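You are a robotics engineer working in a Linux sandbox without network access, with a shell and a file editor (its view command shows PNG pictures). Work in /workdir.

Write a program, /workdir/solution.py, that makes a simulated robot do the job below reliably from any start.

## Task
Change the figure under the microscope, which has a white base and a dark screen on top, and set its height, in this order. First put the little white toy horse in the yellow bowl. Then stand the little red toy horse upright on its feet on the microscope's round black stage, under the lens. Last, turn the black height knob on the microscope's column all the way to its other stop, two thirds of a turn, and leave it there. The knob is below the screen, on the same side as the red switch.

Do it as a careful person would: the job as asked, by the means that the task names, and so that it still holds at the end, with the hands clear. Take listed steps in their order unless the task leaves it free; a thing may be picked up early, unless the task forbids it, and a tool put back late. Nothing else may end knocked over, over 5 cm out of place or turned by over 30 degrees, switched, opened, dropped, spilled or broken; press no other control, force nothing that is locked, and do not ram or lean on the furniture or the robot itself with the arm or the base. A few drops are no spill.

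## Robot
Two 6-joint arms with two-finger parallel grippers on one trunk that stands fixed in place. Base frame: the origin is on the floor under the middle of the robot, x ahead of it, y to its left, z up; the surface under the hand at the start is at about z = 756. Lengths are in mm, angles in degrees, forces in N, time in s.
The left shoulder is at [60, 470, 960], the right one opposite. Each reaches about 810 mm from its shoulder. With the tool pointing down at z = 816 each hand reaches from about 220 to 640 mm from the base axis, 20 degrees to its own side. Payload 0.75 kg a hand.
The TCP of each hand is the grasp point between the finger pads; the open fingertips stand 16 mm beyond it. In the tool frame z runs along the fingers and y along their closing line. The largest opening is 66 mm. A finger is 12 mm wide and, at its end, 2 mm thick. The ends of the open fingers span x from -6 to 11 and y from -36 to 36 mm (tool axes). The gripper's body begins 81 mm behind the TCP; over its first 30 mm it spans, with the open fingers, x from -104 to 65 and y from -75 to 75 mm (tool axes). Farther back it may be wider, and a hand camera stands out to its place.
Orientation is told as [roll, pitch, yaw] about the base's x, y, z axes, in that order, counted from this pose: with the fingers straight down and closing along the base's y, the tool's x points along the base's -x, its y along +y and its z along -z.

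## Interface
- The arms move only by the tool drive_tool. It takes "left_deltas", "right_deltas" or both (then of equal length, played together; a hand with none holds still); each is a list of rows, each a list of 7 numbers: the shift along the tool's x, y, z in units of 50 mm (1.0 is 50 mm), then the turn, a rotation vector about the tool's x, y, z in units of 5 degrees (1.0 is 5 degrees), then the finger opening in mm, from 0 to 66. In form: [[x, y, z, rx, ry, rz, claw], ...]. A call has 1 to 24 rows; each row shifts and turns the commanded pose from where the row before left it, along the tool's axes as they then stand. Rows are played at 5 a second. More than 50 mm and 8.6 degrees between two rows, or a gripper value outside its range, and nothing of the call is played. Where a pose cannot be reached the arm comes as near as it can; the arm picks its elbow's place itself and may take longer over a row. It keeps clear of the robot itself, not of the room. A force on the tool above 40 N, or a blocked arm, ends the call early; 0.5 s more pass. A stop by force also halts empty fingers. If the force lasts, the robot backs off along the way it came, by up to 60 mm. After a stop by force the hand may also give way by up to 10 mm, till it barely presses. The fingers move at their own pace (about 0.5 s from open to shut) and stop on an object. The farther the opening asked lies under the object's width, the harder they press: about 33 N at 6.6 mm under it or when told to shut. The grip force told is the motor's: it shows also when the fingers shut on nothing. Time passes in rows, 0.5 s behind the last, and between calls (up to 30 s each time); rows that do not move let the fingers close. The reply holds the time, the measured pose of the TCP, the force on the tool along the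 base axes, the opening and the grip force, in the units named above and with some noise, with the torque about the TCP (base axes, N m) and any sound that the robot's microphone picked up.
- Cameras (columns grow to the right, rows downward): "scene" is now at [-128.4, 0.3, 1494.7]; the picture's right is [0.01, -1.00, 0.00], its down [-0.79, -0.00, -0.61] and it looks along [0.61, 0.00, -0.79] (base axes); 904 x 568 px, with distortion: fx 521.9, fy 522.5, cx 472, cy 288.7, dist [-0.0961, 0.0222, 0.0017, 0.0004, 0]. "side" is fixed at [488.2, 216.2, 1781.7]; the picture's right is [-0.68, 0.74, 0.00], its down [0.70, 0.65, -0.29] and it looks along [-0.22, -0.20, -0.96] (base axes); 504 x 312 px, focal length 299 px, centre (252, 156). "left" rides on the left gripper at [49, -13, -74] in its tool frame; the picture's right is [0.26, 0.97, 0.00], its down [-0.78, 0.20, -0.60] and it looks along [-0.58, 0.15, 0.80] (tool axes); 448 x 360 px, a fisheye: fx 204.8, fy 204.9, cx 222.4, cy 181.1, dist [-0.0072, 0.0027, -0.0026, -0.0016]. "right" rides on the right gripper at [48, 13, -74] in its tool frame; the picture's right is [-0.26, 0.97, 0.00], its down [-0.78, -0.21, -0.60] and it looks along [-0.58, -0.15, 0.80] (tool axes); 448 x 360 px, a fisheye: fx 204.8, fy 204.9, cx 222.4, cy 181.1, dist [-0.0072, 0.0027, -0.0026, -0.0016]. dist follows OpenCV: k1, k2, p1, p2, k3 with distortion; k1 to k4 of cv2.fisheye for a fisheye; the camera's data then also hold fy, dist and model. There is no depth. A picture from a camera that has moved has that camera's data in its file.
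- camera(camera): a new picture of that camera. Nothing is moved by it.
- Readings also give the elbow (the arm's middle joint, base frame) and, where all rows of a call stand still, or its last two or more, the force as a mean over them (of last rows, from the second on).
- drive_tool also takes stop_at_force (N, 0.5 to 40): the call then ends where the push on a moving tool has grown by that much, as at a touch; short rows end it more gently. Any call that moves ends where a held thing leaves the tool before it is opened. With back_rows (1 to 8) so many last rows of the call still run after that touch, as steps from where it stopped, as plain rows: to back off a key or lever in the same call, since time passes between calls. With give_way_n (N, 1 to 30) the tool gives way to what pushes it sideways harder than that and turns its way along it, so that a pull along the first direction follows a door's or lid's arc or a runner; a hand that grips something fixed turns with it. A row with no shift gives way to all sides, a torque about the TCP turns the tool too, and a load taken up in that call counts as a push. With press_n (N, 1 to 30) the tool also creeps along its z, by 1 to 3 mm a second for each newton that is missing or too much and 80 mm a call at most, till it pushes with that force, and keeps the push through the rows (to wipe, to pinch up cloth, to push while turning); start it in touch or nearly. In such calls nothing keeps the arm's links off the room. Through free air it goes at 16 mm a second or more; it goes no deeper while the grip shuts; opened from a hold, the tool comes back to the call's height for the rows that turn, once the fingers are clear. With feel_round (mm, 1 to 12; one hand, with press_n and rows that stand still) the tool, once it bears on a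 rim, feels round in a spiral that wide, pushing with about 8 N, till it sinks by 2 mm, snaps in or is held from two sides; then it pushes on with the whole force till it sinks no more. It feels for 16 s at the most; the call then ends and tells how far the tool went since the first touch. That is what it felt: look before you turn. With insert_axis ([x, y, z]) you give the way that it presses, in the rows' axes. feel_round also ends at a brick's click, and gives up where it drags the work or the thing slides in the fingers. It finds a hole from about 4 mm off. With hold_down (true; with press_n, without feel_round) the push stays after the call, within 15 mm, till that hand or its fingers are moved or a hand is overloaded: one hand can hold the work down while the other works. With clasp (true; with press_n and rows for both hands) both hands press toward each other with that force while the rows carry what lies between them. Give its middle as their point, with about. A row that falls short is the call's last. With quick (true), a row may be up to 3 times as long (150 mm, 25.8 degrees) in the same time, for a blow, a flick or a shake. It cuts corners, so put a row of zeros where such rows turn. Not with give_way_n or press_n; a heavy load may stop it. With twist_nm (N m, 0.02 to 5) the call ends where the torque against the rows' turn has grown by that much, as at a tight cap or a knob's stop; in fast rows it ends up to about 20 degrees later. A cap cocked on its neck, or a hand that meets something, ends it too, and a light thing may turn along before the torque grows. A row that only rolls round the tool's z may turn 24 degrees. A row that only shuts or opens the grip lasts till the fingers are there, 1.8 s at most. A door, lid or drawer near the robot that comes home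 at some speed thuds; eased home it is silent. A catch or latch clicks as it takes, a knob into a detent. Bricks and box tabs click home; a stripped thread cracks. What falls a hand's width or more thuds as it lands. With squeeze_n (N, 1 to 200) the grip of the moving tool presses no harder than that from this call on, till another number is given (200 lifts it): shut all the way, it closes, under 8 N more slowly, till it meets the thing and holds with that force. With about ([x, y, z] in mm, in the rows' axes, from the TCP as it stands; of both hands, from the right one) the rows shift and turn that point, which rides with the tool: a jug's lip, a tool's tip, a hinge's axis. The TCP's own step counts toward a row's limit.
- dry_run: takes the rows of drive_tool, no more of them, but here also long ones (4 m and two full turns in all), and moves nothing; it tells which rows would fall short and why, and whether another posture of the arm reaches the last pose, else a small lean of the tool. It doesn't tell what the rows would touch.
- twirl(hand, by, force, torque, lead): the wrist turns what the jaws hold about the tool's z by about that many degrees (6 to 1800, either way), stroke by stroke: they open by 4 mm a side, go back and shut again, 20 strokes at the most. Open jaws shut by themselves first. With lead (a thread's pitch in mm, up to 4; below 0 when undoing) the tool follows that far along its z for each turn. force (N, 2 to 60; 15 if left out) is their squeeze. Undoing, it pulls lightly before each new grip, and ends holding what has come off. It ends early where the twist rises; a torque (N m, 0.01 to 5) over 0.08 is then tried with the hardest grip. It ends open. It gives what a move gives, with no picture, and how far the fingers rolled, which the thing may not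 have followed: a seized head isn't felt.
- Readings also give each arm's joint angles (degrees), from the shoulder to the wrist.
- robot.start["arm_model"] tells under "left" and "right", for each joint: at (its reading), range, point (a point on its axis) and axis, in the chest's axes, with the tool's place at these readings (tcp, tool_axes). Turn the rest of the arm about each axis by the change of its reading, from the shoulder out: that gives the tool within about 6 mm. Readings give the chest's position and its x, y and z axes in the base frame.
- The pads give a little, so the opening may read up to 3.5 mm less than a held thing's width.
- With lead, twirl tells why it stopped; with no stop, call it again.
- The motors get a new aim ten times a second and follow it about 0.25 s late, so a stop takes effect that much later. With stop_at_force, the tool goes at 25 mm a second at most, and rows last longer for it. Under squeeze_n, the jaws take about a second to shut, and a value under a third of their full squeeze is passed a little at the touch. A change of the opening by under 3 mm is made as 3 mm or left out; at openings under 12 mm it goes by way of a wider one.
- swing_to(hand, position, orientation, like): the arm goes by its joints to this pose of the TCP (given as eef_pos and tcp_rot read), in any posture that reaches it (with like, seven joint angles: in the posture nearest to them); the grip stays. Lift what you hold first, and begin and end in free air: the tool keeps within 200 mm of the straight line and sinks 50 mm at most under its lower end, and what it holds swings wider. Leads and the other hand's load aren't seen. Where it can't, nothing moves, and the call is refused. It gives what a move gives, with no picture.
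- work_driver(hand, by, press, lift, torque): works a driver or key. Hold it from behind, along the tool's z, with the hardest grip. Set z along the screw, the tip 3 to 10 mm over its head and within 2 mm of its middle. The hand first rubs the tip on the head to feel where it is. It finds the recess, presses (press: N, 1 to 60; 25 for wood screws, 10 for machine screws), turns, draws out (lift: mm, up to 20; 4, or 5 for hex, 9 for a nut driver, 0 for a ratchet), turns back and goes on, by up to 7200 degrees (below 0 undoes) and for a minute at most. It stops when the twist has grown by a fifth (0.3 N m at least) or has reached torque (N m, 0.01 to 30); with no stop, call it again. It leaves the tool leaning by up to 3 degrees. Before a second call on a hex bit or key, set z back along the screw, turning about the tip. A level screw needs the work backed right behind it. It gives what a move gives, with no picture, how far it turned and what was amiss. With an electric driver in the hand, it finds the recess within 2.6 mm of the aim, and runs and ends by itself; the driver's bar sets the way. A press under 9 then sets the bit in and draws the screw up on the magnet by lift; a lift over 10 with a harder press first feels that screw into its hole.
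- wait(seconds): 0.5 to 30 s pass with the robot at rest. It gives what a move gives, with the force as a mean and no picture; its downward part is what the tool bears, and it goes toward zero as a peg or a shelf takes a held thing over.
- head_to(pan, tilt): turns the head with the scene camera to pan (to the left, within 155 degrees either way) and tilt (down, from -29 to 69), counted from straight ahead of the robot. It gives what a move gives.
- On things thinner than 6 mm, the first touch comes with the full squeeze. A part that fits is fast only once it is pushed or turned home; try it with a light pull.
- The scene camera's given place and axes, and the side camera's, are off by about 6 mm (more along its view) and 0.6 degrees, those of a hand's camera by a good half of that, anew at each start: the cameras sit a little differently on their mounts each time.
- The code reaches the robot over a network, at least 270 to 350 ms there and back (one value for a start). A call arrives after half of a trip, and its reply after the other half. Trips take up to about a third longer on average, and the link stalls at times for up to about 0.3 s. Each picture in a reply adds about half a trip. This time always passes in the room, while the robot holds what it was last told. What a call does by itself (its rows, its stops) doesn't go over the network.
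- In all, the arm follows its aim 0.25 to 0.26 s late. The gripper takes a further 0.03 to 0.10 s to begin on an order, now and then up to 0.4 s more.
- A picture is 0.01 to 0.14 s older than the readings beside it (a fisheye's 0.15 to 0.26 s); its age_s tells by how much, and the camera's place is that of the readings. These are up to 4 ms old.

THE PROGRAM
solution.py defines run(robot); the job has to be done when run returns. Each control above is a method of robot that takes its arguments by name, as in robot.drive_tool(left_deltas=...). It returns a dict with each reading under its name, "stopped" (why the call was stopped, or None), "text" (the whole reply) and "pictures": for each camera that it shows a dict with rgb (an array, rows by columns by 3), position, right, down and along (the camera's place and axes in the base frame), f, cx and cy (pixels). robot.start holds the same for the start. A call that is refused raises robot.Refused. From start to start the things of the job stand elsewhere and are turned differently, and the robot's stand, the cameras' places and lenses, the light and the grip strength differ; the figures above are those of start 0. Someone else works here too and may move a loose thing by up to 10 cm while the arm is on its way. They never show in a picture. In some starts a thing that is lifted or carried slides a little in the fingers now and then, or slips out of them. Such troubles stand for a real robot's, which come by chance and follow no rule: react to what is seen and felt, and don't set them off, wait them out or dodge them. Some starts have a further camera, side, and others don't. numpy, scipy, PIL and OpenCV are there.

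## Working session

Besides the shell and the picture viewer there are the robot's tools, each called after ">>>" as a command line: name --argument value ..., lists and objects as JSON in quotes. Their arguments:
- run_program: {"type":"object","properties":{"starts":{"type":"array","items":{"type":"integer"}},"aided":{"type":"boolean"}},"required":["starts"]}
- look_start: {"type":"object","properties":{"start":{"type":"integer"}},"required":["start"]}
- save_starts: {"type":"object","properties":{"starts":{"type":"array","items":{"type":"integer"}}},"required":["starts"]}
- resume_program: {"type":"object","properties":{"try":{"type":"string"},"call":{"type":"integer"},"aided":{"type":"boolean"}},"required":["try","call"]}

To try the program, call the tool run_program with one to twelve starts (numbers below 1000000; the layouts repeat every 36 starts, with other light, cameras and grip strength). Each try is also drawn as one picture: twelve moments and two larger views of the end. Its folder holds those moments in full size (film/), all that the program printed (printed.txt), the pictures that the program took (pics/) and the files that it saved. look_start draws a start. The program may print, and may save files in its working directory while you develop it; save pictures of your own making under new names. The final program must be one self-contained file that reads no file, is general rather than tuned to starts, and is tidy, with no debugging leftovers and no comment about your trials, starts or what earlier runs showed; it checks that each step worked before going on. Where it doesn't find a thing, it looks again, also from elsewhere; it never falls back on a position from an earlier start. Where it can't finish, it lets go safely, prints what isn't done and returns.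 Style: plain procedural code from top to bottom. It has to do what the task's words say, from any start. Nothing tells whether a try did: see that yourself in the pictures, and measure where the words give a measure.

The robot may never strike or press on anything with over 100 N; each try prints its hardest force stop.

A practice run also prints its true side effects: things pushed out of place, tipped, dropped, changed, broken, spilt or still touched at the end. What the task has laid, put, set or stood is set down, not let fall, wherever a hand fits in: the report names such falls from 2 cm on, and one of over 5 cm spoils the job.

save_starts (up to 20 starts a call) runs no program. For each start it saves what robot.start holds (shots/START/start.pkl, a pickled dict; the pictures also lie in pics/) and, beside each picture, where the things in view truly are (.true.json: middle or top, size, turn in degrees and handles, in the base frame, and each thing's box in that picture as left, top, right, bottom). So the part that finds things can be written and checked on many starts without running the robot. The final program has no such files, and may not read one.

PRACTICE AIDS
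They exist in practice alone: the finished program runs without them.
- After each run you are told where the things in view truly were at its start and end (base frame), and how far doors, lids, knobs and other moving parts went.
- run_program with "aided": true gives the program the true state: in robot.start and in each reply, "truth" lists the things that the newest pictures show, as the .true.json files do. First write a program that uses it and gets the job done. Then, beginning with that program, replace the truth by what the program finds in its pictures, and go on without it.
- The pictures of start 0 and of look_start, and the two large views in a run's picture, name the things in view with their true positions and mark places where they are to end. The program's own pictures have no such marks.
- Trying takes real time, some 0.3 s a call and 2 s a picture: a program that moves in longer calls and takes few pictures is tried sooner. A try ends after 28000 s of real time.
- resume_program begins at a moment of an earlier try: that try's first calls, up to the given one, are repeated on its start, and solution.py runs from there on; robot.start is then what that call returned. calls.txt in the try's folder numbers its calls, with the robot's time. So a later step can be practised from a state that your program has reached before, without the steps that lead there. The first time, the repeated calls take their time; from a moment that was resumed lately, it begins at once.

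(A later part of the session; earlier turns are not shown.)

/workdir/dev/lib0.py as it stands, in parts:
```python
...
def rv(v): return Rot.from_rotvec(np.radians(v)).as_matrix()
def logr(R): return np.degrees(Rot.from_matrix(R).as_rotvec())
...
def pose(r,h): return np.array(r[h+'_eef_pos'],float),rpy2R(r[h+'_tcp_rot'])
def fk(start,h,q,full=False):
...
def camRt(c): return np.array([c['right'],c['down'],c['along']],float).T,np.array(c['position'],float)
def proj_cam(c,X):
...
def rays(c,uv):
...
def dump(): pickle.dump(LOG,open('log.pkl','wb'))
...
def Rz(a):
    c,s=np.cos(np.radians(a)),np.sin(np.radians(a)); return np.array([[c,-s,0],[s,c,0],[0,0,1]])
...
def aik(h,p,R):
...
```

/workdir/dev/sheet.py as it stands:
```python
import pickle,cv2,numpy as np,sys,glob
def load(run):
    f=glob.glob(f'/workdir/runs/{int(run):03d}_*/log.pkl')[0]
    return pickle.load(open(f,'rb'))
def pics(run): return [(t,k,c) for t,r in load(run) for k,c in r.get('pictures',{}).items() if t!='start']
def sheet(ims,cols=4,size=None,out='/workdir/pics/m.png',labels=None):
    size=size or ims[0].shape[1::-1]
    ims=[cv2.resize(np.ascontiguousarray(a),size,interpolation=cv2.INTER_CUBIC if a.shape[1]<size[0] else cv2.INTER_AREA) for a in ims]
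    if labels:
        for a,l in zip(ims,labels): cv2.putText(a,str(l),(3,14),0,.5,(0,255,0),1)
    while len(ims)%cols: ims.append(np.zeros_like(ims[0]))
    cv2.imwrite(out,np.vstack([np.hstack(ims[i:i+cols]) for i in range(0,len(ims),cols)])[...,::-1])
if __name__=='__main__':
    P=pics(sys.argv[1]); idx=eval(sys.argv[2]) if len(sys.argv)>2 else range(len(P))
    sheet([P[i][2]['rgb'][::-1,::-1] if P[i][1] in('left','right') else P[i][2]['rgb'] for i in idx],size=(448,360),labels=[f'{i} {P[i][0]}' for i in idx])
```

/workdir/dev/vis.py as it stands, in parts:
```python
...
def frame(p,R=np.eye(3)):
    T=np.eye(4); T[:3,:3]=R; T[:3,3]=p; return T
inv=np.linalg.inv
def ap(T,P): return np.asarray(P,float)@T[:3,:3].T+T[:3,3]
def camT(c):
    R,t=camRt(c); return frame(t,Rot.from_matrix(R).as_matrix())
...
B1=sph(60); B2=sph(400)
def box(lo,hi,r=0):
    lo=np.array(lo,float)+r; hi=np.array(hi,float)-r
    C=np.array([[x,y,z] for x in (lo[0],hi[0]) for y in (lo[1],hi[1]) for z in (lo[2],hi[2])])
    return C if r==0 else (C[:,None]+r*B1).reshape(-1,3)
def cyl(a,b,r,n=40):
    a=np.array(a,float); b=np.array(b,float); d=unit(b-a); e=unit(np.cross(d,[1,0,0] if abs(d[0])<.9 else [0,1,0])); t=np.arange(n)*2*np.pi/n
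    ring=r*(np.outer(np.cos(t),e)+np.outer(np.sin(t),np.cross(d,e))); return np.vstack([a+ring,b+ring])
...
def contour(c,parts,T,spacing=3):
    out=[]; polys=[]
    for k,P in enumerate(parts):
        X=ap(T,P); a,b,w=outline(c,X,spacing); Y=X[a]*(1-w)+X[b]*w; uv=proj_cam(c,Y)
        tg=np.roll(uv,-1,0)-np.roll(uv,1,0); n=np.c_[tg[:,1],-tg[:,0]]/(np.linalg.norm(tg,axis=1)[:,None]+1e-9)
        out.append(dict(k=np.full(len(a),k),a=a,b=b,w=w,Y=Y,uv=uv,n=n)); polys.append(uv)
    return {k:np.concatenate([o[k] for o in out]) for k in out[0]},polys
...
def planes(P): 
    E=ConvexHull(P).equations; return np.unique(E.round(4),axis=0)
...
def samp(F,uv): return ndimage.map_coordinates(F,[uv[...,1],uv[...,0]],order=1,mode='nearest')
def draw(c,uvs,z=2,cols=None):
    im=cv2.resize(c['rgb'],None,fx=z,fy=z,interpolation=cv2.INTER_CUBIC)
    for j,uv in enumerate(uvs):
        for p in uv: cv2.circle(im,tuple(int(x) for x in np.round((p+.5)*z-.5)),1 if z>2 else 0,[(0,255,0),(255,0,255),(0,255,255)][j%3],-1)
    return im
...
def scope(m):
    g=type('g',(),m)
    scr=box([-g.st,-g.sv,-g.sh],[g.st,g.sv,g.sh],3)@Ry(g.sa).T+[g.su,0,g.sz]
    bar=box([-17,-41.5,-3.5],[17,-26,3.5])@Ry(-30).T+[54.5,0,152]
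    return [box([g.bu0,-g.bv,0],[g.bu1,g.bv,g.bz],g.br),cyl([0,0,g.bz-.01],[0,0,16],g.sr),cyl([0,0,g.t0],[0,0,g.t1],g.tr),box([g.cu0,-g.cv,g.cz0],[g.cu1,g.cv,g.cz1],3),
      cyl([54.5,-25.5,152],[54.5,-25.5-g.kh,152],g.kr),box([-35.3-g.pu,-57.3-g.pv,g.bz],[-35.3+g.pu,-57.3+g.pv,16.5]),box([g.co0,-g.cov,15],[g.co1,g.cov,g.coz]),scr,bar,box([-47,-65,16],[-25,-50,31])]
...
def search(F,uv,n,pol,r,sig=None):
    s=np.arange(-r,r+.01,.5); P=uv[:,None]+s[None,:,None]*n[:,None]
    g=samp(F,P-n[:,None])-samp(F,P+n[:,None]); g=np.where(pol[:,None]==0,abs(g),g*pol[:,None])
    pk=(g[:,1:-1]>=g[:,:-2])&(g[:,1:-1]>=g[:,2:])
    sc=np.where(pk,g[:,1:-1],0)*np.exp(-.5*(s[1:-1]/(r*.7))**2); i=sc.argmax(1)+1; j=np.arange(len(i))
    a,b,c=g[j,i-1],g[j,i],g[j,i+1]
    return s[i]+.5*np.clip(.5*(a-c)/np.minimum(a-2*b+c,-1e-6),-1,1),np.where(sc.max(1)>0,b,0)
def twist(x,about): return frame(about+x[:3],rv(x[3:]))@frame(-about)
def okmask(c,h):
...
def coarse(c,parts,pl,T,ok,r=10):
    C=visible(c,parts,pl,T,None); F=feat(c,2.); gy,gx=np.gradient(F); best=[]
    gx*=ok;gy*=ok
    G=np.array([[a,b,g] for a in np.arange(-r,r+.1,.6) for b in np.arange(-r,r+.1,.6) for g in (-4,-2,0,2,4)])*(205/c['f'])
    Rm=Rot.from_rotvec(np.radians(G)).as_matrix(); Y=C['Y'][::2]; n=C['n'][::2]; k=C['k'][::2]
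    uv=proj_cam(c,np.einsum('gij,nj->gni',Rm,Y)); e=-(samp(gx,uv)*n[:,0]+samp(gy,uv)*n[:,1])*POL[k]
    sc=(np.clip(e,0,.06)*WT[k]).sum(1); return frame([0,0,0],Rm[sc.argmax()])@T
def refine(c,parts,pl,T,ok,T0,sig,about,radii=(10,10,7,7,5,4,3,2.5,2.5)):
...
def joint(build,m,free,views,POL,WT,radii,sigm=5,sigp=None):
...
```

View /workdir/pics/m2.png

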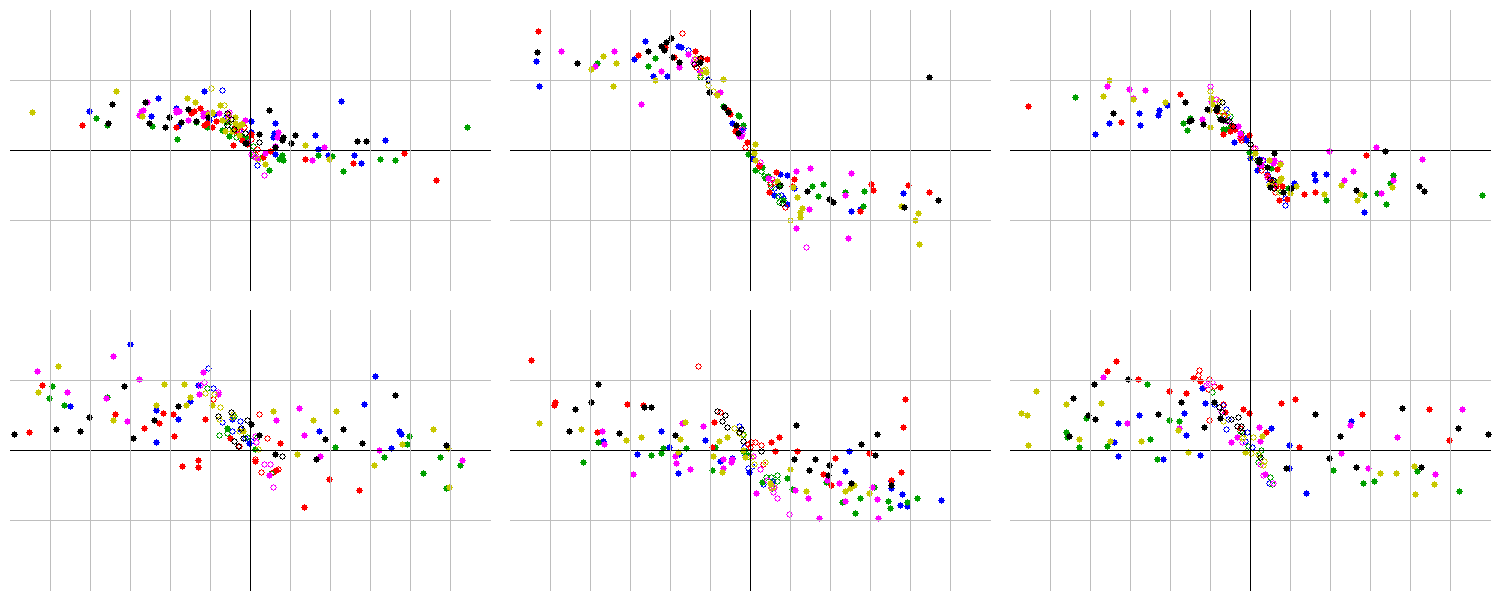

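View /workdir/pics/m.png

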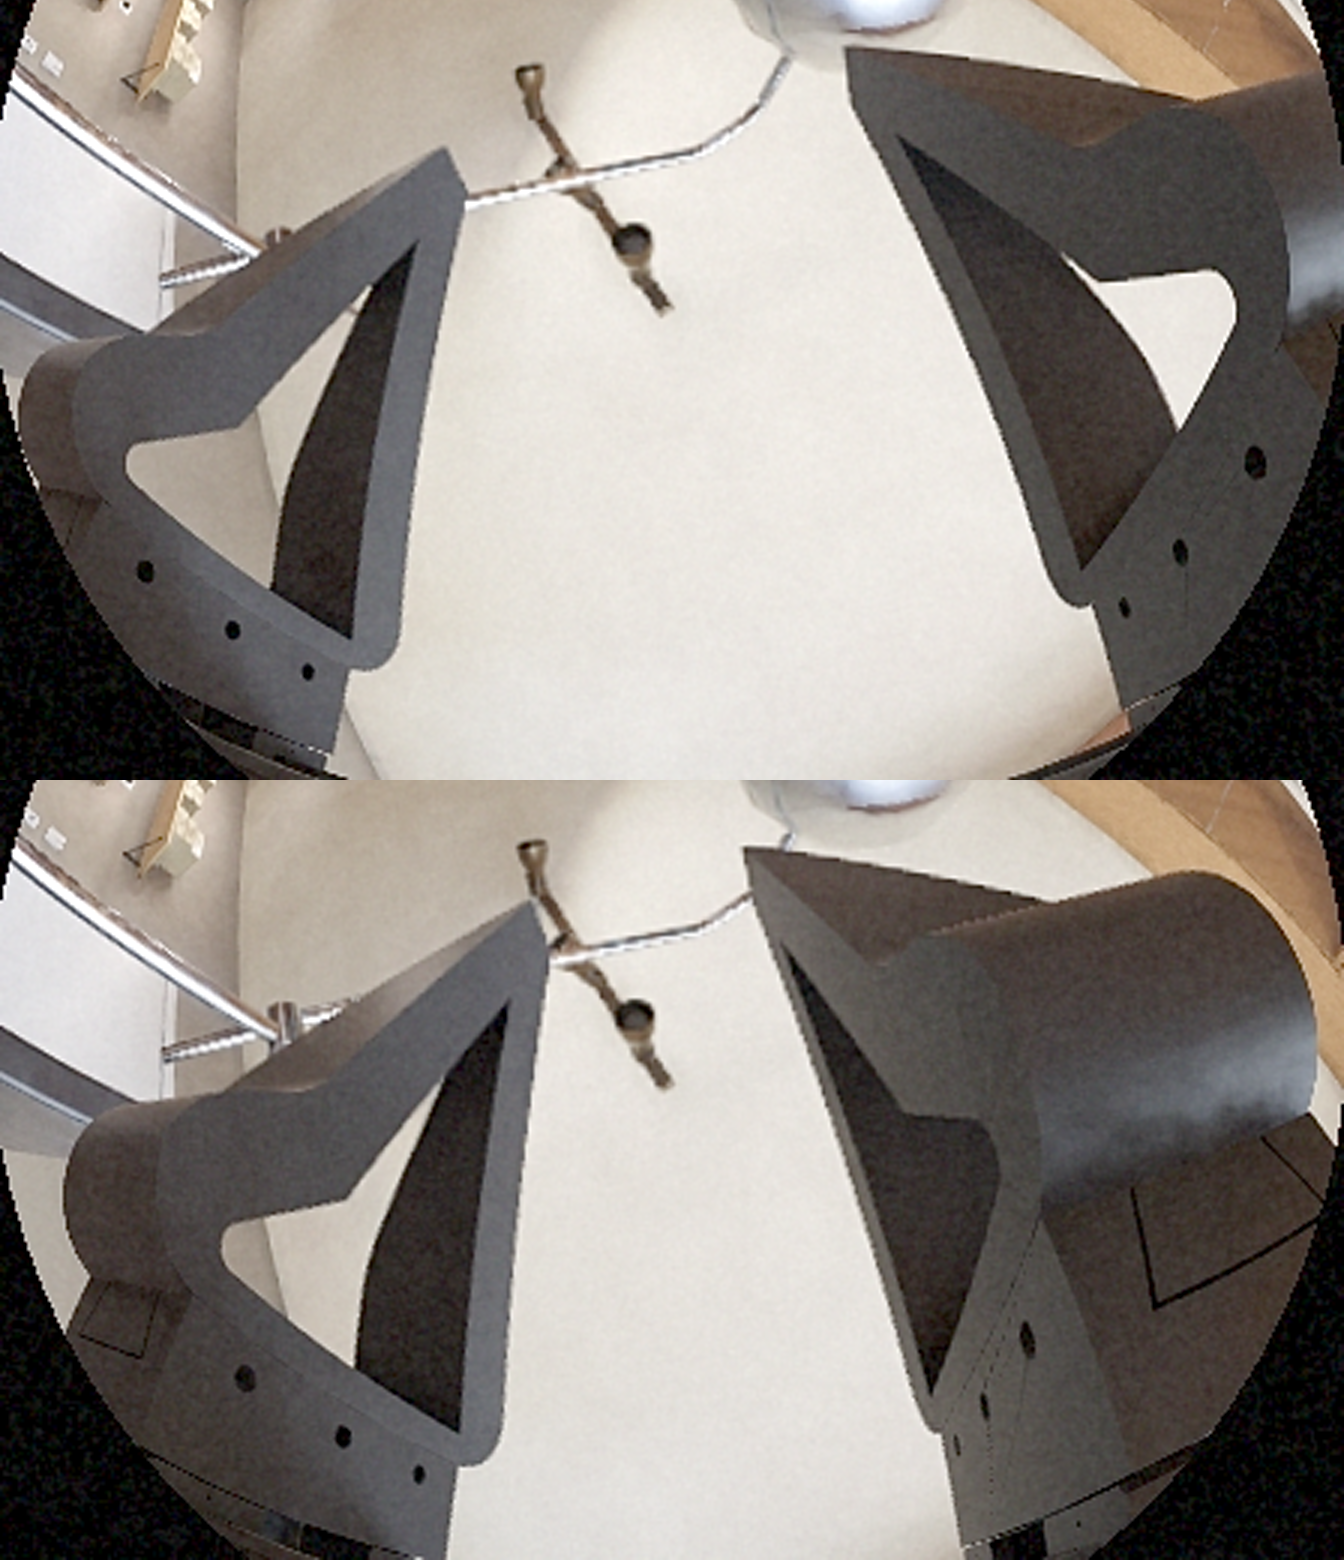

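```bash
cd /workdir/dev; cat > t4.py <<'E'
from vis import *
Dt=pickle.load(open('../runs/008_start2/fr.pkl','rb')); st=load(8)[0][1]
J=[0,1,3,4,5,6]; X=[];Y=[]
for n,(h,p,R,r,k) in enumerate(Dt):
    near=lambda S:min(S,key=lambda x:abs(x-r[h+'_joint angles']).max())
    qc=near(aik(h,p,R)); qm=near(aik(h,*pose(r,h)))
    pp,RR,P,A=fk(st,h,qm,True)
    tau=(np.cross(A,pp-P)/1000)@r[h+'_ft_force']+A@r[h+'_moment']
    X.append((qm-qc)[J]);Y.append(tau[J])
X=np.array(X);Y=np.array(Y)
for g in range(6):
    s=slice(30*g,30*g+30); o=[]
    for j in range(6):
        a=np.polyfit(X[s,j],Y[s,j],1); o.append('k%.2f x0 %.2f sd%.2f'%(a[0],-a[1]/a[0],np.std(Y[s,j]-np.polyval(a,X[s,j]))))
    print(o)
print(np.percentile(Y,[3,15,50,85,97],axis=0))
print(st['right_tcp_rot'],st['left_tcp_rot'],st['right_ft_force'],st['left_ft_force'])
E
python t4.py
cat > t5.py <<'E'
from vis import *
P=pics(8); c=dict(P[0][2]); r=load(8)[4][1]
T=inv(frame(*pose(r,'right')))@camT(c); print(T)
c.update(position=T[:3,3],right=T[:3,0],down=T[:3,1],along=T[:3,2])
def ray(x,y): return rays(c,[(x+.5)/3-.5,(y+300+.5)/3-.5])
pts={'tip':[(445,146),(847,47),(530,899),(744,846)],'tip2':[(468,192),(851,100),(548,945),(753,902)],'holetip':[(418,240),(898,135),(511,997),(788,950)],'holebase':[(352,640),(1082,570),(460,1433),(932,1397)],
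'kink':[(240,428),(1100,281),(347,1198),(900,1113)],'h1':[(308,671),(1125,607),(419,1474),(957,1445)],'h2':[(233,630),(1181,552),(343,1436),(986,1406)],'h3':[(146,571),(1256,461),(245,1378),(1028,1338)],'out':[(205,336),(1085,150),(300,1090),(880,965)]}
for k,v in pts.items():
    A=[];b=[]
    for (x,y),g,s in zip(v,(33,33,17,17),(-1,1,-1,1)):
        d=ray(x,y%780)*[1,s,1]; o=T[:3,3]*[1,s,1]-[0,g,0]; M=np.eye(3)-np.outer(d,d); A.append(M); b.append(M@o)
    f=lambda I:np.linalg.lstsq(np.vstack([A[i] for i in I]),np.concatenate([b[i] for i in I]))[0]
    print(k,f([0,2]),f([1,3]),f(range(4)))
E
python t5.py
```

```text
['k2.50 x0 0.43 sd1.00', 'k2.52 x0 0.03 sd0.74', 'k4.37 x0 -0.09 sd1.11', 'k-0.97 x0 0.49 sd0.69', 'k-0.87 x0 0.26 sd1.04', 'k-0.01 x0 -0.36 sd0.07']
['k4.16 x0 0.07 sd1.18', 'k2.35 x0 -0.05 sd0.67', 'k4.57 x0 -0.11 sd0.71', 'k-1.26 x0 0.07 sd0.75', 'k-1.54 x0 -0.44 sd0.91', 'k-0.04 x0 -0.56 sd0.03']
['k1.50 x0 0.19 sd0.53', 'k3.74 x0 0.16 sd0.71', 'k4.52 x0 -0.12 sd0.92', 'k-0.05 x0 0.38 sd0.21', 'k-1.29 x0 0.36 sd0.83', 'k-0.01 x0 1.54 sd0.05']
['k1.95 x0 0.42 sd1.64', 'k1.95 x0 -0.25 sd1.00', 'k4.66 x0 0.14 sd0.90', 'k-0.39 x0 0.48 sd0.92', 'k-0.64 x0 0.43 sd1.47', 'k-0.04 x0 0.10 sd0.06']
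['k0.72 x0 0.69 sd1.73', 'k1.86 x0 -0.30 sd0.81', 'k4.26 x0 -0.00 sd0.80', 'k-0.75 x0 0.38 sd1.07', 'k-1.17 x0 0.46 sd1.55', 'k-0.05 x0 0.30 sd0.03']
['k1.79 x0 0.22 sd0.49', 'k3.95 x0 0.05 sd0.89', 'k4.87 x0 -0.15 sd1.44', 'k-0.13 x0 0.32 sd0.19', 'k-0.83 x0 1.18 sd1.20', 'k0.01 x0 0.03 sd0.06']
[[-2.46 -3.04 -2.89 -1.35 -1.53 -0.1 ]
 [-1.65 -2.16 -2.37 -1.11 -0.98 -0.05]
 [ 0.04  0.78  0.    0.01  0.12 -0.  ]
 [ 1.3   4.13  3.13  0.86  2.04  0.05]
 [ 2.38  5.44  4.44  1.06  2.44  0.1 ]]
[-0.6, 0.4, 0.1] [0.5, 0.5, -0.1] [-0.6, -0.6, -1.2] [0.0, 0.2, -0.1]
[[ -0.26  -0.78  -0.58  48.66]
 [  0.97  -0.21  -0.15  13.86]
 [ -0.    -0.6    0.8  -74.96]
 [  0.     0.     0.     1.  ]]
tip [14.84  0.91 13.27] [15.07 -0.26 12.04] [15.72 -0.34 10.66]
tip2 [ 4.79  1.74 15.1 ] [ 5.91 -0.78 11.91] [ 7.28 -0.89  9.56]
holetip [ 8.4   2.81 -4.52] [ 6.59  1.95 -4.26] [ 8.93  1.53 -6.83]
holebase [-10.76   8.26 -58.5 ] [-11.49   6.5  -58.65] [ -7.86   5.68 -59.47]
kink [ 16.48   7.05 -45.95] [ 17.73   4.69 -47.41] [ 18.02   4.67 -47.51]
h1 [ -5.22   8.69 -65.02] [ -5.48   6.76 -65.26] [ -2.46   5.99 -65.66]
h2 [  6.67   8.69 -64.99] [  6.19   7.11 -65.21] [  8.48   6.36 -65.58]
h3 [ 18.36   9.05 -64.87] [ 18.41   7.18 -65.17] [ 19.72   6.61 -65.46]
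out [ 24.23  10.4  -39.4 ] [ 25.76   5.16 -42.02] [ 26.85   4.7  -43.41]
```

```bash
cd /workdir/dev; cat > t6.py <<'E'
from vis import *
F0=dict(ax=13,ay=0,az=15,bx=3,by=0,bz=15,th=1,cx=-20,cy=7,cz=-59,dx=25,dy=25,dz=-42,kx=23,kz=-52,kr=10,k0=7,k1=34)
def fingers(m,gap):
    g=type('g',(),m)
    blade=np.array([[g.ax,g.ay,g.az],[g.bx,g.by,g.bz],[g.ax,g.ay+g.th,g.az],[g.bx,g.by+g.th,g.bz],[g.cx,g.cy,g.cz],[g.cx,20,g.cz],[g.dx,g.dy,g.dz],[g.dx,6,g.dz],[g.dx,7,-60]],float)
    P=[blade,cyl([g.kx,g.k0,g.kz],[g.kx,g.k1,g.kz],g.kr,20),box([-14,7,-82],[27,40,-60])]
    return [(p+[0,gap/2,0])*[1,s,1] for s in (1,-1) for p in P]
ffeat=lambda c:ndimage.gaussian_filter(c['rgb'].astype(np.float32)@np.float32([1.2,0,-.2])/255,1.)
if __name__=='__main__':
  V=[];cams={}
  def add(key,h,c,gap):
    if key not in cams:
        s=pickle.load(open(f'../shots/{key[0]}/start.pkl','rb')); T=inv(camT(s['pictures'][h]))@frame(*pose(s,h)); T=inv(T); T[:3,3]=[48.8,13.1*(1 if h=='right' else -1),-74]; T=inv(T); cams[key]=[T,T,len(cams)]
    ok=np.zeros((360,448),np.float32); cv2.circle(ok,(222,181),215,1,-1); ok[300:]=0
    V.append(dict(key=key,c=c,gap=gap,F=ffeat(c),ok=ok))
  for i in range(26):
    s=pickle.load(open(f'../shots/{i}/start.pkl','rb'))
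    for h in('left','right'): add((i,h),h,s['pictures'][h],s[h+'_finger_gap'])
  for t,h,c in pics(8): add((2,h),h,c,max(0,int(t[3:])-.1))
  P=pics(3); add((0,'right'),'right',P[5][2],19.9); add((0,'right'),'right',P[6][2],0)
  m=dict(F0); free=[k for k in m if k not in('cz','dz','th')]; n=len(free); W=np.array([1,.4,0]*2)
  for r in [16]*4+[10]*4+[6]*4+[3]*6:
    N=n+6*len(cams); H=np.zeros((N,N)); b=np.zeros(N); ws=[];es=[]
    for v in V:
        c=v['c']; parts=fingers(m,v['gap']); T,T0,j=cams[v['key']]
        C,polys=contour(c,parts,T); keep=samp(v['ok'],C['uv'])>.9
        for k,p in enumerate(polys):
            keep&=(C['k']==k)|np.array([cv2.pointPolygonTest(p.astype(np.float32),tuple(u),False)<0 for u in C['uv']])
        C={k:x[keep] for k,x in C.items()}; v['C']=C
        d,g=search(v['F'],C['uv'],C['n'],-np.ones(len(C['k'])),r); off=np.r_[0,np.cumsum([len(p) for p in parts])]
        f=lambda Y:((proj_cam(c,Y)-C['uv'])*C['n']).sum(1)/.01
        J=np.zeros((len(d),N))
        for i,k in enumerate(free):
            D=(np.vstack(fingers({**m,k:m[k]+.01},v['gap']))-np.vstack(parts)); J[:,i]=f(C['Y']+(D[off[C['k']]+C['a']]*(1-C['w'])+D[off[C['k']]+C['b']]*C['w'])@T[:3,:3].T)
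        for i,e in enumerate(np.eye(6)): J[:,n+6*j+i]=f(ap(twist(e*.01,np.zeros(3)),C['Y']))
        w=np.clip(g/.08,0,1)**2*W[C['k']]/(1+(d/(r/2))**2)**2; H+=J.T@(J*w[:,None]); b+=J.T@(w*d); ws.append(w.sum()); es.append((w*d*d).sum())
    H[:n,:n]+=np.eye(n)*.3
    for T,T0,j in cams.values():
        E=T@inv(T0); x0=np.r_[E[:3,3],logr(E[:3,:3])]; L=1/np.array([2,2,3,.25,.25,.25])**2; s=slice(n+6*j,n+6*j+6); H[s,s]+=np.diag(L); b[s]-=L*x0
    x=np.linalg.solve(H,b)
    for i,k in enumerate(free): m[k]+=x[i]
    for cm in cams.values(): cm[0]=twist(x[n+6*cm[2]:][:6],np.zeros(3))@cm[0]
  print('rms',(sum(es)/sum(ws))**.5,min(ws),np.median(ws)); print({k:round(float(v),1) for k,v in m.items()}); pickle.dump((m,cams),open('f.pkl','wb'))
  for h in('left','right'):
    X=np.array([np.r_[inv(T)[:3,3],logr((T@inv(T0))[:3,:3])] for k,(T,T0,j) in cams.items() if k[1]==h]); print(h,X.mean(0),X.std(0),abs(X-X.mean(0)).max(0),X[2])
  sheet([draw(V[i]['c'],[V[i]['C']['uv']],2)[200:] for i in (3,14,54,62)],cols=2)
E
time python t6.py
```

```text
rms 0.34098802668862166 42.87766104934541 143.68650221939504
{'ax': 9.5, 'ay': 0.5, 'az': 14.5, 'bx': -0.3, 'by': 0.2, 'bz': 14.2, 'th': 1.0, 'cx': -26.4, 'cy': 7.3, 'cz': -59.0, 'dx': 21.4, 'dy': 24.9, 'dz': -42.0, 'kx': 7.0, 'kz': -62.7, 'kr': 25.6, 'k0': 16.2, 'k1': 25.2}
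left [ 50.02 -13.14 -76.92   0.05  -0.16   0.03] [2.29 1.97 2.83 0.16 0.13 0.17] [4.15 4.34 6.41 0.33 0.35 0.37] [ 47.8  -12.28 -79.03   0.26   0.1   -0.  ]
right [ 49.11  12.25 -76.09   0.04   0.04  -0.07] [2.74 1.9  4.14 0.13 0.12 0.17] [5.36 4.18 9.57 0.3  0.33 0.36] [ 43.75  14.73 -74.13   0.07   0.04   0.2 ]
real	0m21.630s
user	0m42.073s
sys	0m0.266s
```

View /workdir/pics/m.png

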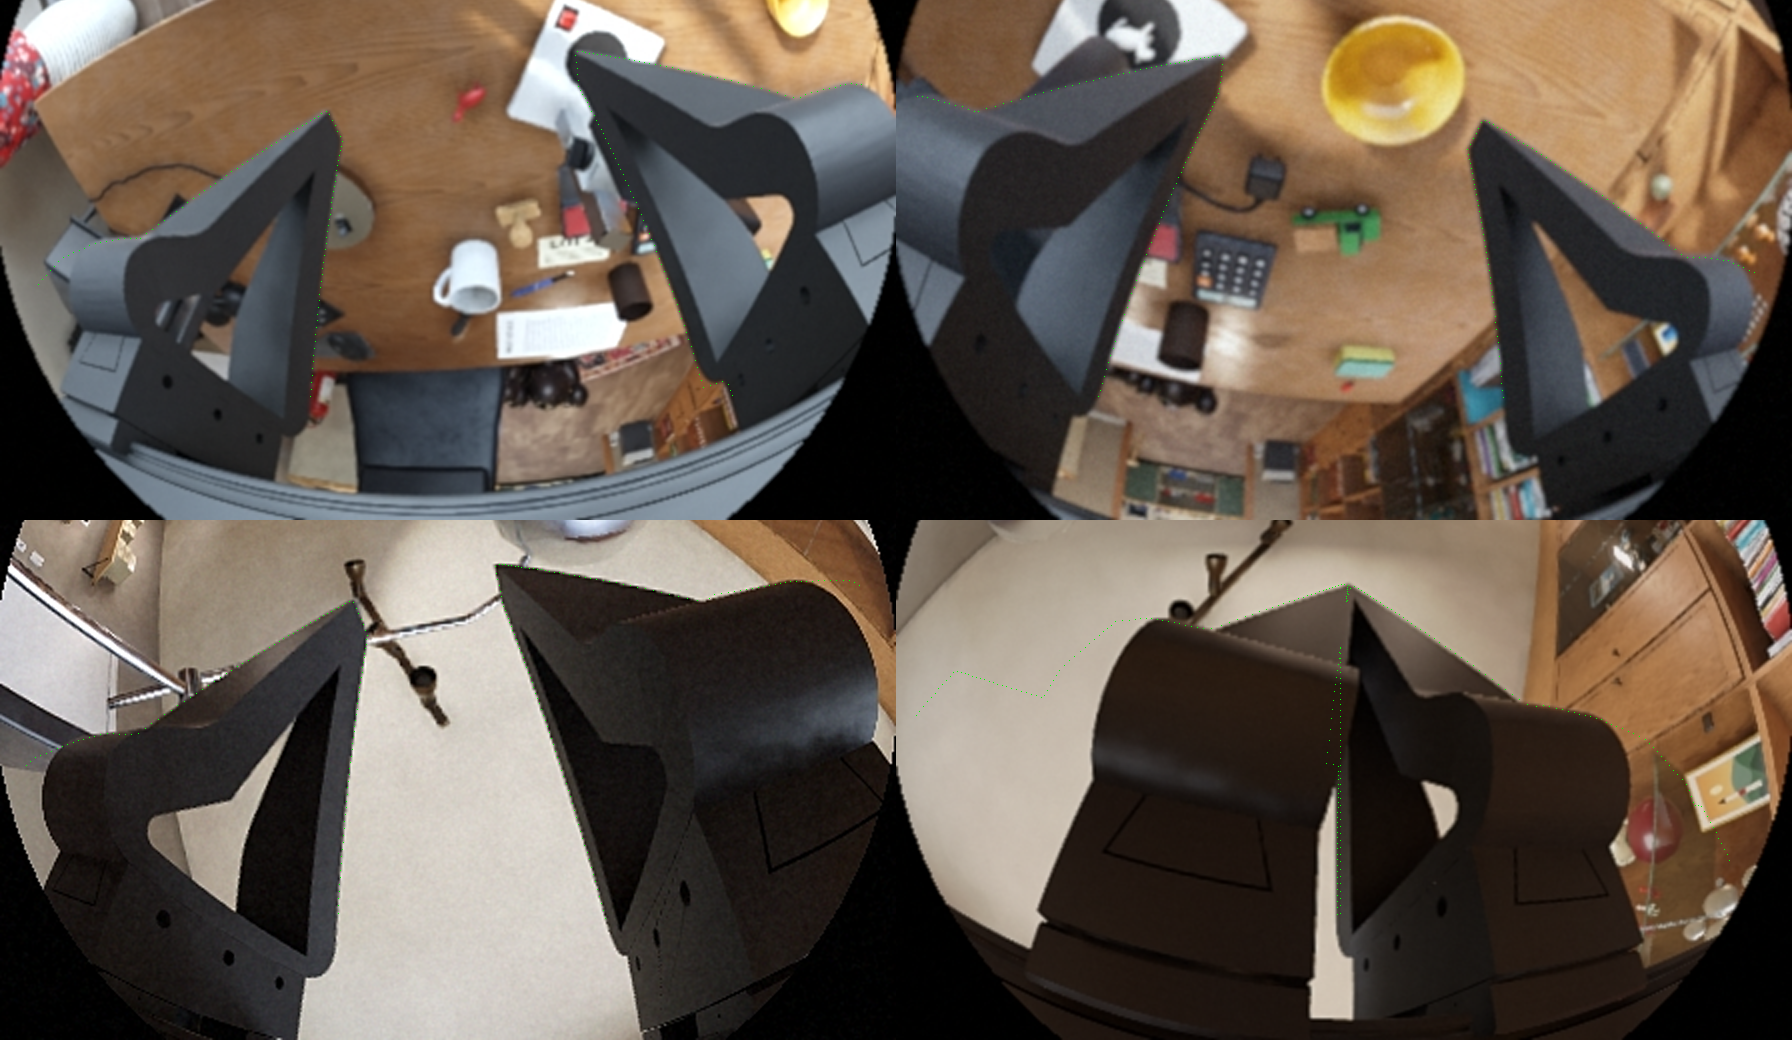

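```bash
cd /workdir/dev; python - <<'E'
s=open('t6.py').read()
s=s.replace("F0=dict(ax=13,ay=0,az=15,bx=3,by=0,bz=15,th=1,cx=-20,cy=7,cz=-59,dx=25,dy=25,dz=-42,kx=23,kz=-52,kr=10,k0=7,k1=34)","F0=dict(ax=10.5,ay=0.5,az=16,bx=.7,by=0.2,bz=15.8,th=1,cx=-25,cy=7.2,cz=-57,dx=22.4,dy=24.9,dz=-40.4,kx=19,kz=-50,kr=10,k0=6,k1=28)")
s=s.replace("not in('cz','dz','th')","not in('cz','dz','th','ax','az','kr','k0')").replace("[48.8,13.1*(1 if h=='right' else -1),-74]","[50.4,12.7*(1 if h=='right' else -1),-75]").replace("box([-14,7,-82],[27,40,-60])","box([-17,7,-80],[22,29,-59])").replace('[1,.4,0]','[1,.2,0]')
open('t6.py','w').write(s)
E
python t6.py; cp ../pics/m.png ../pics/m2.png
cat > t7.py <<'E'
from vis import *
H0=dict(a=20.5,b=8.5,c=8.5,z=21,lx=12,ly=4.5,lr=2.5,lt=20,n0x=15,n0z=24,n1x=22,n1z=38,nr=3.3,hx=25,hz=39,ha=7,hb=3.5,hc=3.5,ex=21,ey=3,ez=43,er=1.5)
def horse(m):
    g=type('g',(),m)
    return [B2*[g.a,g.b,g.c]+[0,0,g.z]]+[cyl([sx*g.lx,sy*g.ly,0],[sx*g.lx,sy*g.ly,g.lt],g.lr,16) for sx in(1,-1) for sy in(1,-1)]+[cyl([g.n0x,0,g.n0z],[g.n1x,0,g.n1z],g.nr,16),B2*[g.ha,g.hb,g.hc]+[g.hx,0,g.hz]]+[B1*g.er+[g.ex,s*g.ey,g.ez] for s in(1,-1)]
def red(c):
    a=ndimage.gaussian_filter(c['rgb'].astype(np.float32),(.6,.6,0)); return np.clip((a[...,0]-1.6*a[...,1]+.6*a[...,2])/(a[...,0]+25),0,1)
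if __name__=='__main__':
  V=[]
  for run,idx,W in ((4,range(2,11),frame([347,-273,756],Rz(11))),(5,range(13,17),frame([393,-300,756],Rz(56)))):
    P=pics(run); W=W@frame([-5.5,0,0])
    for i in idx:
        t,h,c=P[i]; T=inv(camT(c))@W; F=red(c); n,L,S,ce=cv2.connectedComponentsWithStats((F>.38).astype(np.uint8))
        M=np.zeros(F.shape,np.uint8); [cv2.fillPoly(M,[p.round().astype(np.int32)],1) for p in contour(c,horse(H0),T,1)[1]]; u=np.argwhere(M).mean(0)[::-1]
        k=min([k for k in range(1,n) if S[k,4]>200],key=lambda k:np.linalg.norm(ce[k]-u)); Rc=camRt(c)[0]
        a,b=rays(c,u)@Rc,rays(c,ce[k])@Rc; T=frame([0,0,0],rv(np.degrees(np.cross(a,b))))@T; T[:3,3]*=(M.sum()*.9/S[k,4])**.5
        V.append(dict(c=c,F=ndimage.gaussian_filter(F,.5),ok=np.ones(F.shape),T=T,about=ap(T,[0,0,21]),W=W,run=run,i=i))
  POL=np.ones(9);WT=np.ones(9)
  m=joint(horse,H0,[],V,POL,WT,[8]*4+[5]*3)
  m=joint(horse,H0,[k for k in H0 if k not in('a','n0z','n1z')],V,POL,WT,[6]*4+[4]*5+[2.5]*6)
  print({k:round(float(v),1) for k,v in m.items()}); X=np.vstack(horse(m)); print(X.min(0),X.max(0)); pickle.dump((m,[(v['run'],v['i'],v['T'],v['W']) for v in V]),open('h.pkl','wb'))
  ims=[]
  for v in V[:12]:
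    u=(proj_cam(v['c'],ap(v['T'],[5,0,22]))*4).astype(int); ims.append(cv2.getRectSubPix(draw(v['c'],[v['C']['uv']],4),(440,440),tuple(map(float,u)))[::-1,::-1])
  sheet(ims,cols=6,size=(280,280))
  a=cv2.imread('../pics/m.png'); b=cv2.imread('../pics/m2.png')[520:]; cv2.imwrite('../pics/m.png',np.vstack([a,cv2.resize(b,(1680,488))]))
E
python t7.py
```

```text
rms 0.3362117400890303 40.580903297208835 139.86299650137505
{'ax': 10.5, 'ay': 0.5, 'az': 16.0, 'bx': 0.8, 'by': 0.1, 'bz': 15.7, 'th': 1.0, 'cx': -25.3, 'cy': 7.3, 'cz': -57.0, 'dx': 22.4, 'dy': 24.8, 'dz': -40.4, 'kx': 19.8, 'kz': -50.8, 'kr': 10.0, 'k0': 6.0, 'k1': 25.7}
left [ 51.   -13.16 -75.39   0.03  -0.17   0.03] [2.3  1.97 2.83 0.15 0.13 0.17] [4.18 4.3  6.39 0.3  0.37 0.37] [ 48.75 -12.37 -77.42   0.25   0.04   0.  ]
right [ 50.57  12.29 -74.78  -0.02   0.06  -0.08] [3.12 1.79 4.39 0.14 0.11 0.24] [ 8.    4.25 11.63  0.33  0.34  0.86] [ 44.72  14.88 -72.6    0.05   0.13   0.19]
w 0.5599852204754805 rms 0.7208084963863076
w 0.5934055815218604 rms 0.31663220147617804
{'a': 20.5, 'b': 8.6, 'c': 9.0, 'z': 20.9, 'lx': 13.2, 'ly': 5.7, 'lr': 2.9, 'lt': 16.7, 'n0x': 15.6, 'n0z': 24.0, 'n1x': 21.2, 'n1z': 38.0, 'nr': 3.6, 'hx': 25.5, 'hz': 41.7, 'ha': 7.3, 'hb': 4.3, 'hc': 4.4, 'ex': 21.8, 'ey': 4.9, 'ez': 46.4, 'er': 1.3}
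[-20.48  -8.64   0.  ] [32.81  8.64 47.77]
```

View /workdir/pics/m.png

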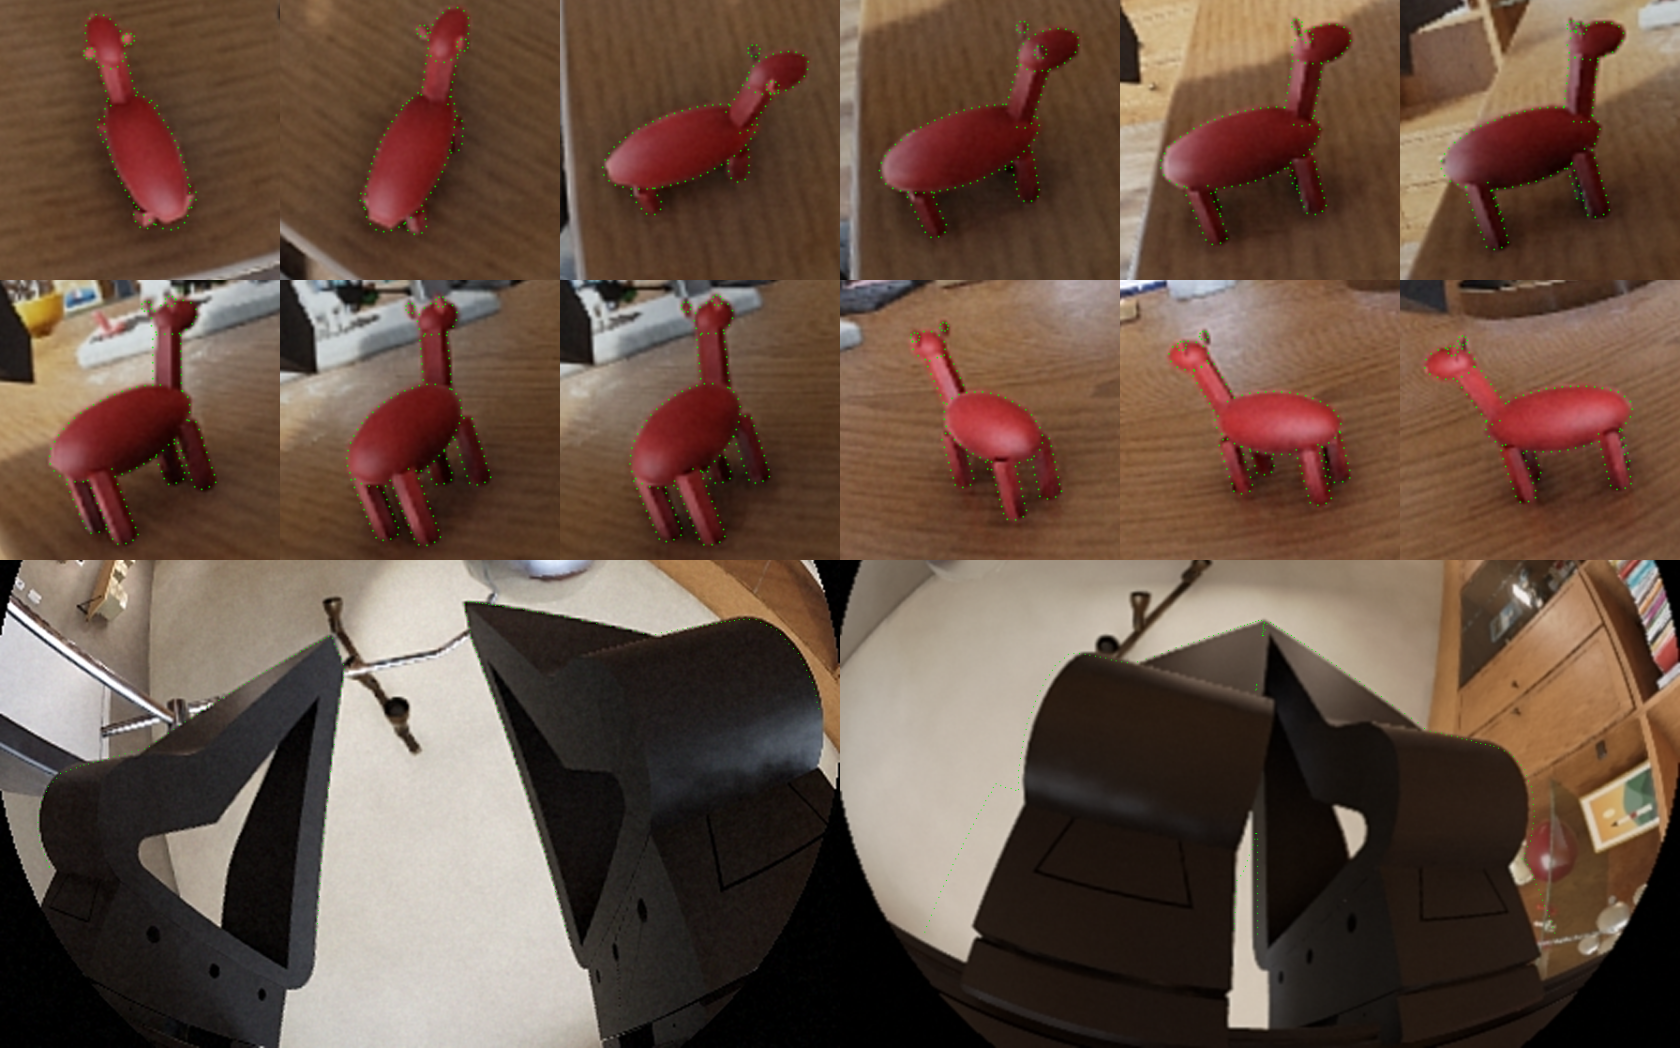

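```bash
cd /workdir/dev; cat > t8.py <<'E'
from vis import *
from scipy.optimize import least_squares
P=pics(5); W=frame([491.2,-27.4,756],Rz(-29.6)); m=pickle.load(open('m.pkl','rb')); parts=scope(m); pl=[planes(p) for p in parts]
fm,cams=pickle.load(open('f.pkl','rb')); st=load(5)[0][1]; J=[0,1,3,4,5,6]
hm,HV=pickle.load(open('h.pkl','rb'))
for i in range(1,22):
    t,h,c=P[i]; T0=inv(camT(c))@W; ok=okmask(c,h)
    if t[0]=='h':
        _,_,T,W2=[v for v in HV if v[:2]==(5,i)][0]; T=T.copy(); T[:3,3]*=.975; true=W2@inv(T)@cams[(2,h)][0]
    else:
        T=coarse(c,parts,pl,T0,ok); T,C,d,w=refine(c,parts,pl,T,ok,T0,[16]*3+[6]*3,np.array([0,0,90.]),radii=(12,12,10,10,10,7,7,5,4,3,2.5,2.5))
        true=W@inv(T)@cams[(2,h)][0]
    read=camT(c)@inv(camT(st['pictures'][h]))@frame(*pose(st,h)); b=1 if h=='right' else 0
    q=aik(h,read[:3,3],read[:3,:3])[b]; qt=aik(h,true[:3,3],true[:3,:3])[b]
    print('%-12s'%t,q[J].round(),(qt-q)[J].round(1),(true[:3,3]-read[:3,3]).round(1),logr(true[:3,:3]@read[:3,:3].T).round(1),'tool',logr(read[:3,:3].T@true[:3,:3]).round(1))
E
python t8.py
```

```text
m60_25_150   [ 32.  20. 128. -44. -38.  24.] [ 1.3 -1.7  3.1  5.3 -4.9 -0.9] [-12.9   4.3  15.7] [ 5.5  0.3 -1.2] tool [-0.3 -4.6  3.2]
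m60_25_70    [ 37.  35. 112. -38. -36.  22.] [ 1.2 -1.5  3.   5.7 -5.2 -1.2] [-10.8   4.   16.1] [ 5.5  0.3 -1.5] tool [ 0.1 -4.6  3.3]
m30_25_120   [ 59.  28. 121.  46. -37. -26.] [ 1.4 -1.1  1.8  3.4 -5.8  1.2] [ -0.7 -10.1  13.9] [ 2.7 -2.9 -4.3] tool [ 3.4 -3.8  2.9]
m0_25_120    [ 72.  40.  92.  99. -61. -55.] [ 1.  -1.   1.8  1.7 -5.6  2.6] [ -7.2 -20.3   8.1] [-0.  -2.  -5.3] tool [ 4.8 -2.   2.3]
m0_25_50     [ 66.  49.  84.  95. -56. -55.] [ 0.8 -1.3  2.3  1.5 -5.5  2.9] [ -7.3 -20.5   8.5] [ 0.1 -2.  -5.4] tool [ 4.8 -1.9  2.5]
m-20_25_100  [ 72.  60.  54. 114. -82. -69.] [ 0.8 -1.5  2.9  1.4 -5.2  3.4] [-14.6 -20.7   4.4] [-0.8 -0.8 -5.6] tool [ 5.3 -0.9  1.9]
k60_10_130   [ 18.  20. 130. -50. -58.  24.] [ 0.5 -2.3  2.5  1.8 -4.   1.5] [-12.5   1.5  19.6] [4.9 0.2 0.2] tool [-0.7 -4.1  2.5]
k60_0_80     [ 23.  34. 121. -40. -69.  17.] [ 0.5  0.9  2.3  3.  -9.2 -0.8] [-12.2  -3.2  15. ] [ 7.2 -1.9 -0. ] tool [-0.1 -7.2  1.9]
k60_0_40     [ 27.  37. 113. -38. -65.  18.] [ 0.4 -1.9  3.3  2.3 -5.3  0.6] [-13.   -4.   19.4] [ 5.  -0.3  0. ] tool [-0.  -4.5  2.3]
k85_0_60     [ 16.  45.  94. -75. -76.  40.] [ 0.2 -2.1  4.2  2.2 -4.9 -0.3] [-19.7  -2.8  18.2] [4.7 1.7 1.5] tool [-1.6 -4.5  2.1]
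k80_20_80    [ 16.  32. 100. -90. -57.  56.] [ 0.5 -2.5  3.6  2.2 -3.7  0.9] [-22.6   4.6  15.3] [3.7 3.  1.5] tool [-2.8 -3.1  2.8]
k40_0_80     [ 39.  31. 127.  -1. -68.   1.] [ 1.5 -1.3  2.7  3.7 -6.2  1. ] [-10.6  -7.5  18.1] [ 4.7 -2.2 -2. ] tool [ 1.9 -4.7  2.2]
h40_35_50    [ 13.  16. 156. -30. -48.   5.] [-0.6 -1.   3.3  1.3 -7.1  0.3] [-7.9 -0.5 15.7] [ 4.5 -2.8 -1.6] tool [ 0.3 -5.1  2.3]
h11_35_50    [ 45.  16. 156.  38. -47.  -7.] [ 1.6 -0.5  3.4  0.5 -7.8  4.2] [-5.6 -9.6 14.8] [ 2.4 -5.  -1.8] tool [ 0.6 -5.3  2.3]
h-20_35_50   [ 59.  22. 137.  96. -53. -27.] [ 3.1 -0.5  1.1  4.5 -7.   2.3] [-12.9 -14.3  13.7] [-2.  -4.2 -4.9] tool [ 4.2 -4.6  2.5]
h-50_35_50   [ 58.  32. 113. 125. -71. -35.] [ 2.  -0.6  1.7  2.3 -6.2  3.8] [-21.3 -14.8  11.9] [-3.6 -2.6 -4.8] tool [ 4.2 -4.4  2.5]
l-80_45_200  [ 30.  20.  92.  49.  46. -79.] [-1.6 -0.3  0.3  4.5 -0.1 -3.2] [8.7 4.  9.4] [-3.2 -0.4  1.2] tool [-0.8 -3.2 -0.9]
l-90_25_150  [  23.   38.   91.   83.   57. -122.] [-1.7 -0.3  0.2  4.2  0.2 -2.8] [16.2  8.9 11.7] [-3.1 -1.4  3.1] tool [-3.4 -3.1 -0. ]
l-90_25_80   [  29.   47.   82.   87.   53. -122.] [-1.6 -0.4  0.3  4.1  0.1 -2.8] [17.2  9.3 11.3] [-2.8 -1.1  3. ] tool [-3.2 -2.8 -0.3]
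l-90_25_55   [  32.   52.   77.   88.   51. -121.] [-1.6 -0.5  0.5  4.2  0.1 -2.9] [17.3  9.4 11.4] [-2.7 -1.   3. ] tool [-3.2 -2.7 -0.3]
l-75_25_70   [  35.   45.   94.  111.   39. -135.] [-1.7 -0.5  0.3  3.7  0.  -2.5] [18.4 12.1  7.7] [-1.5 -0.9  3.4] tool [-3.2 -1.7 -1. ]
```

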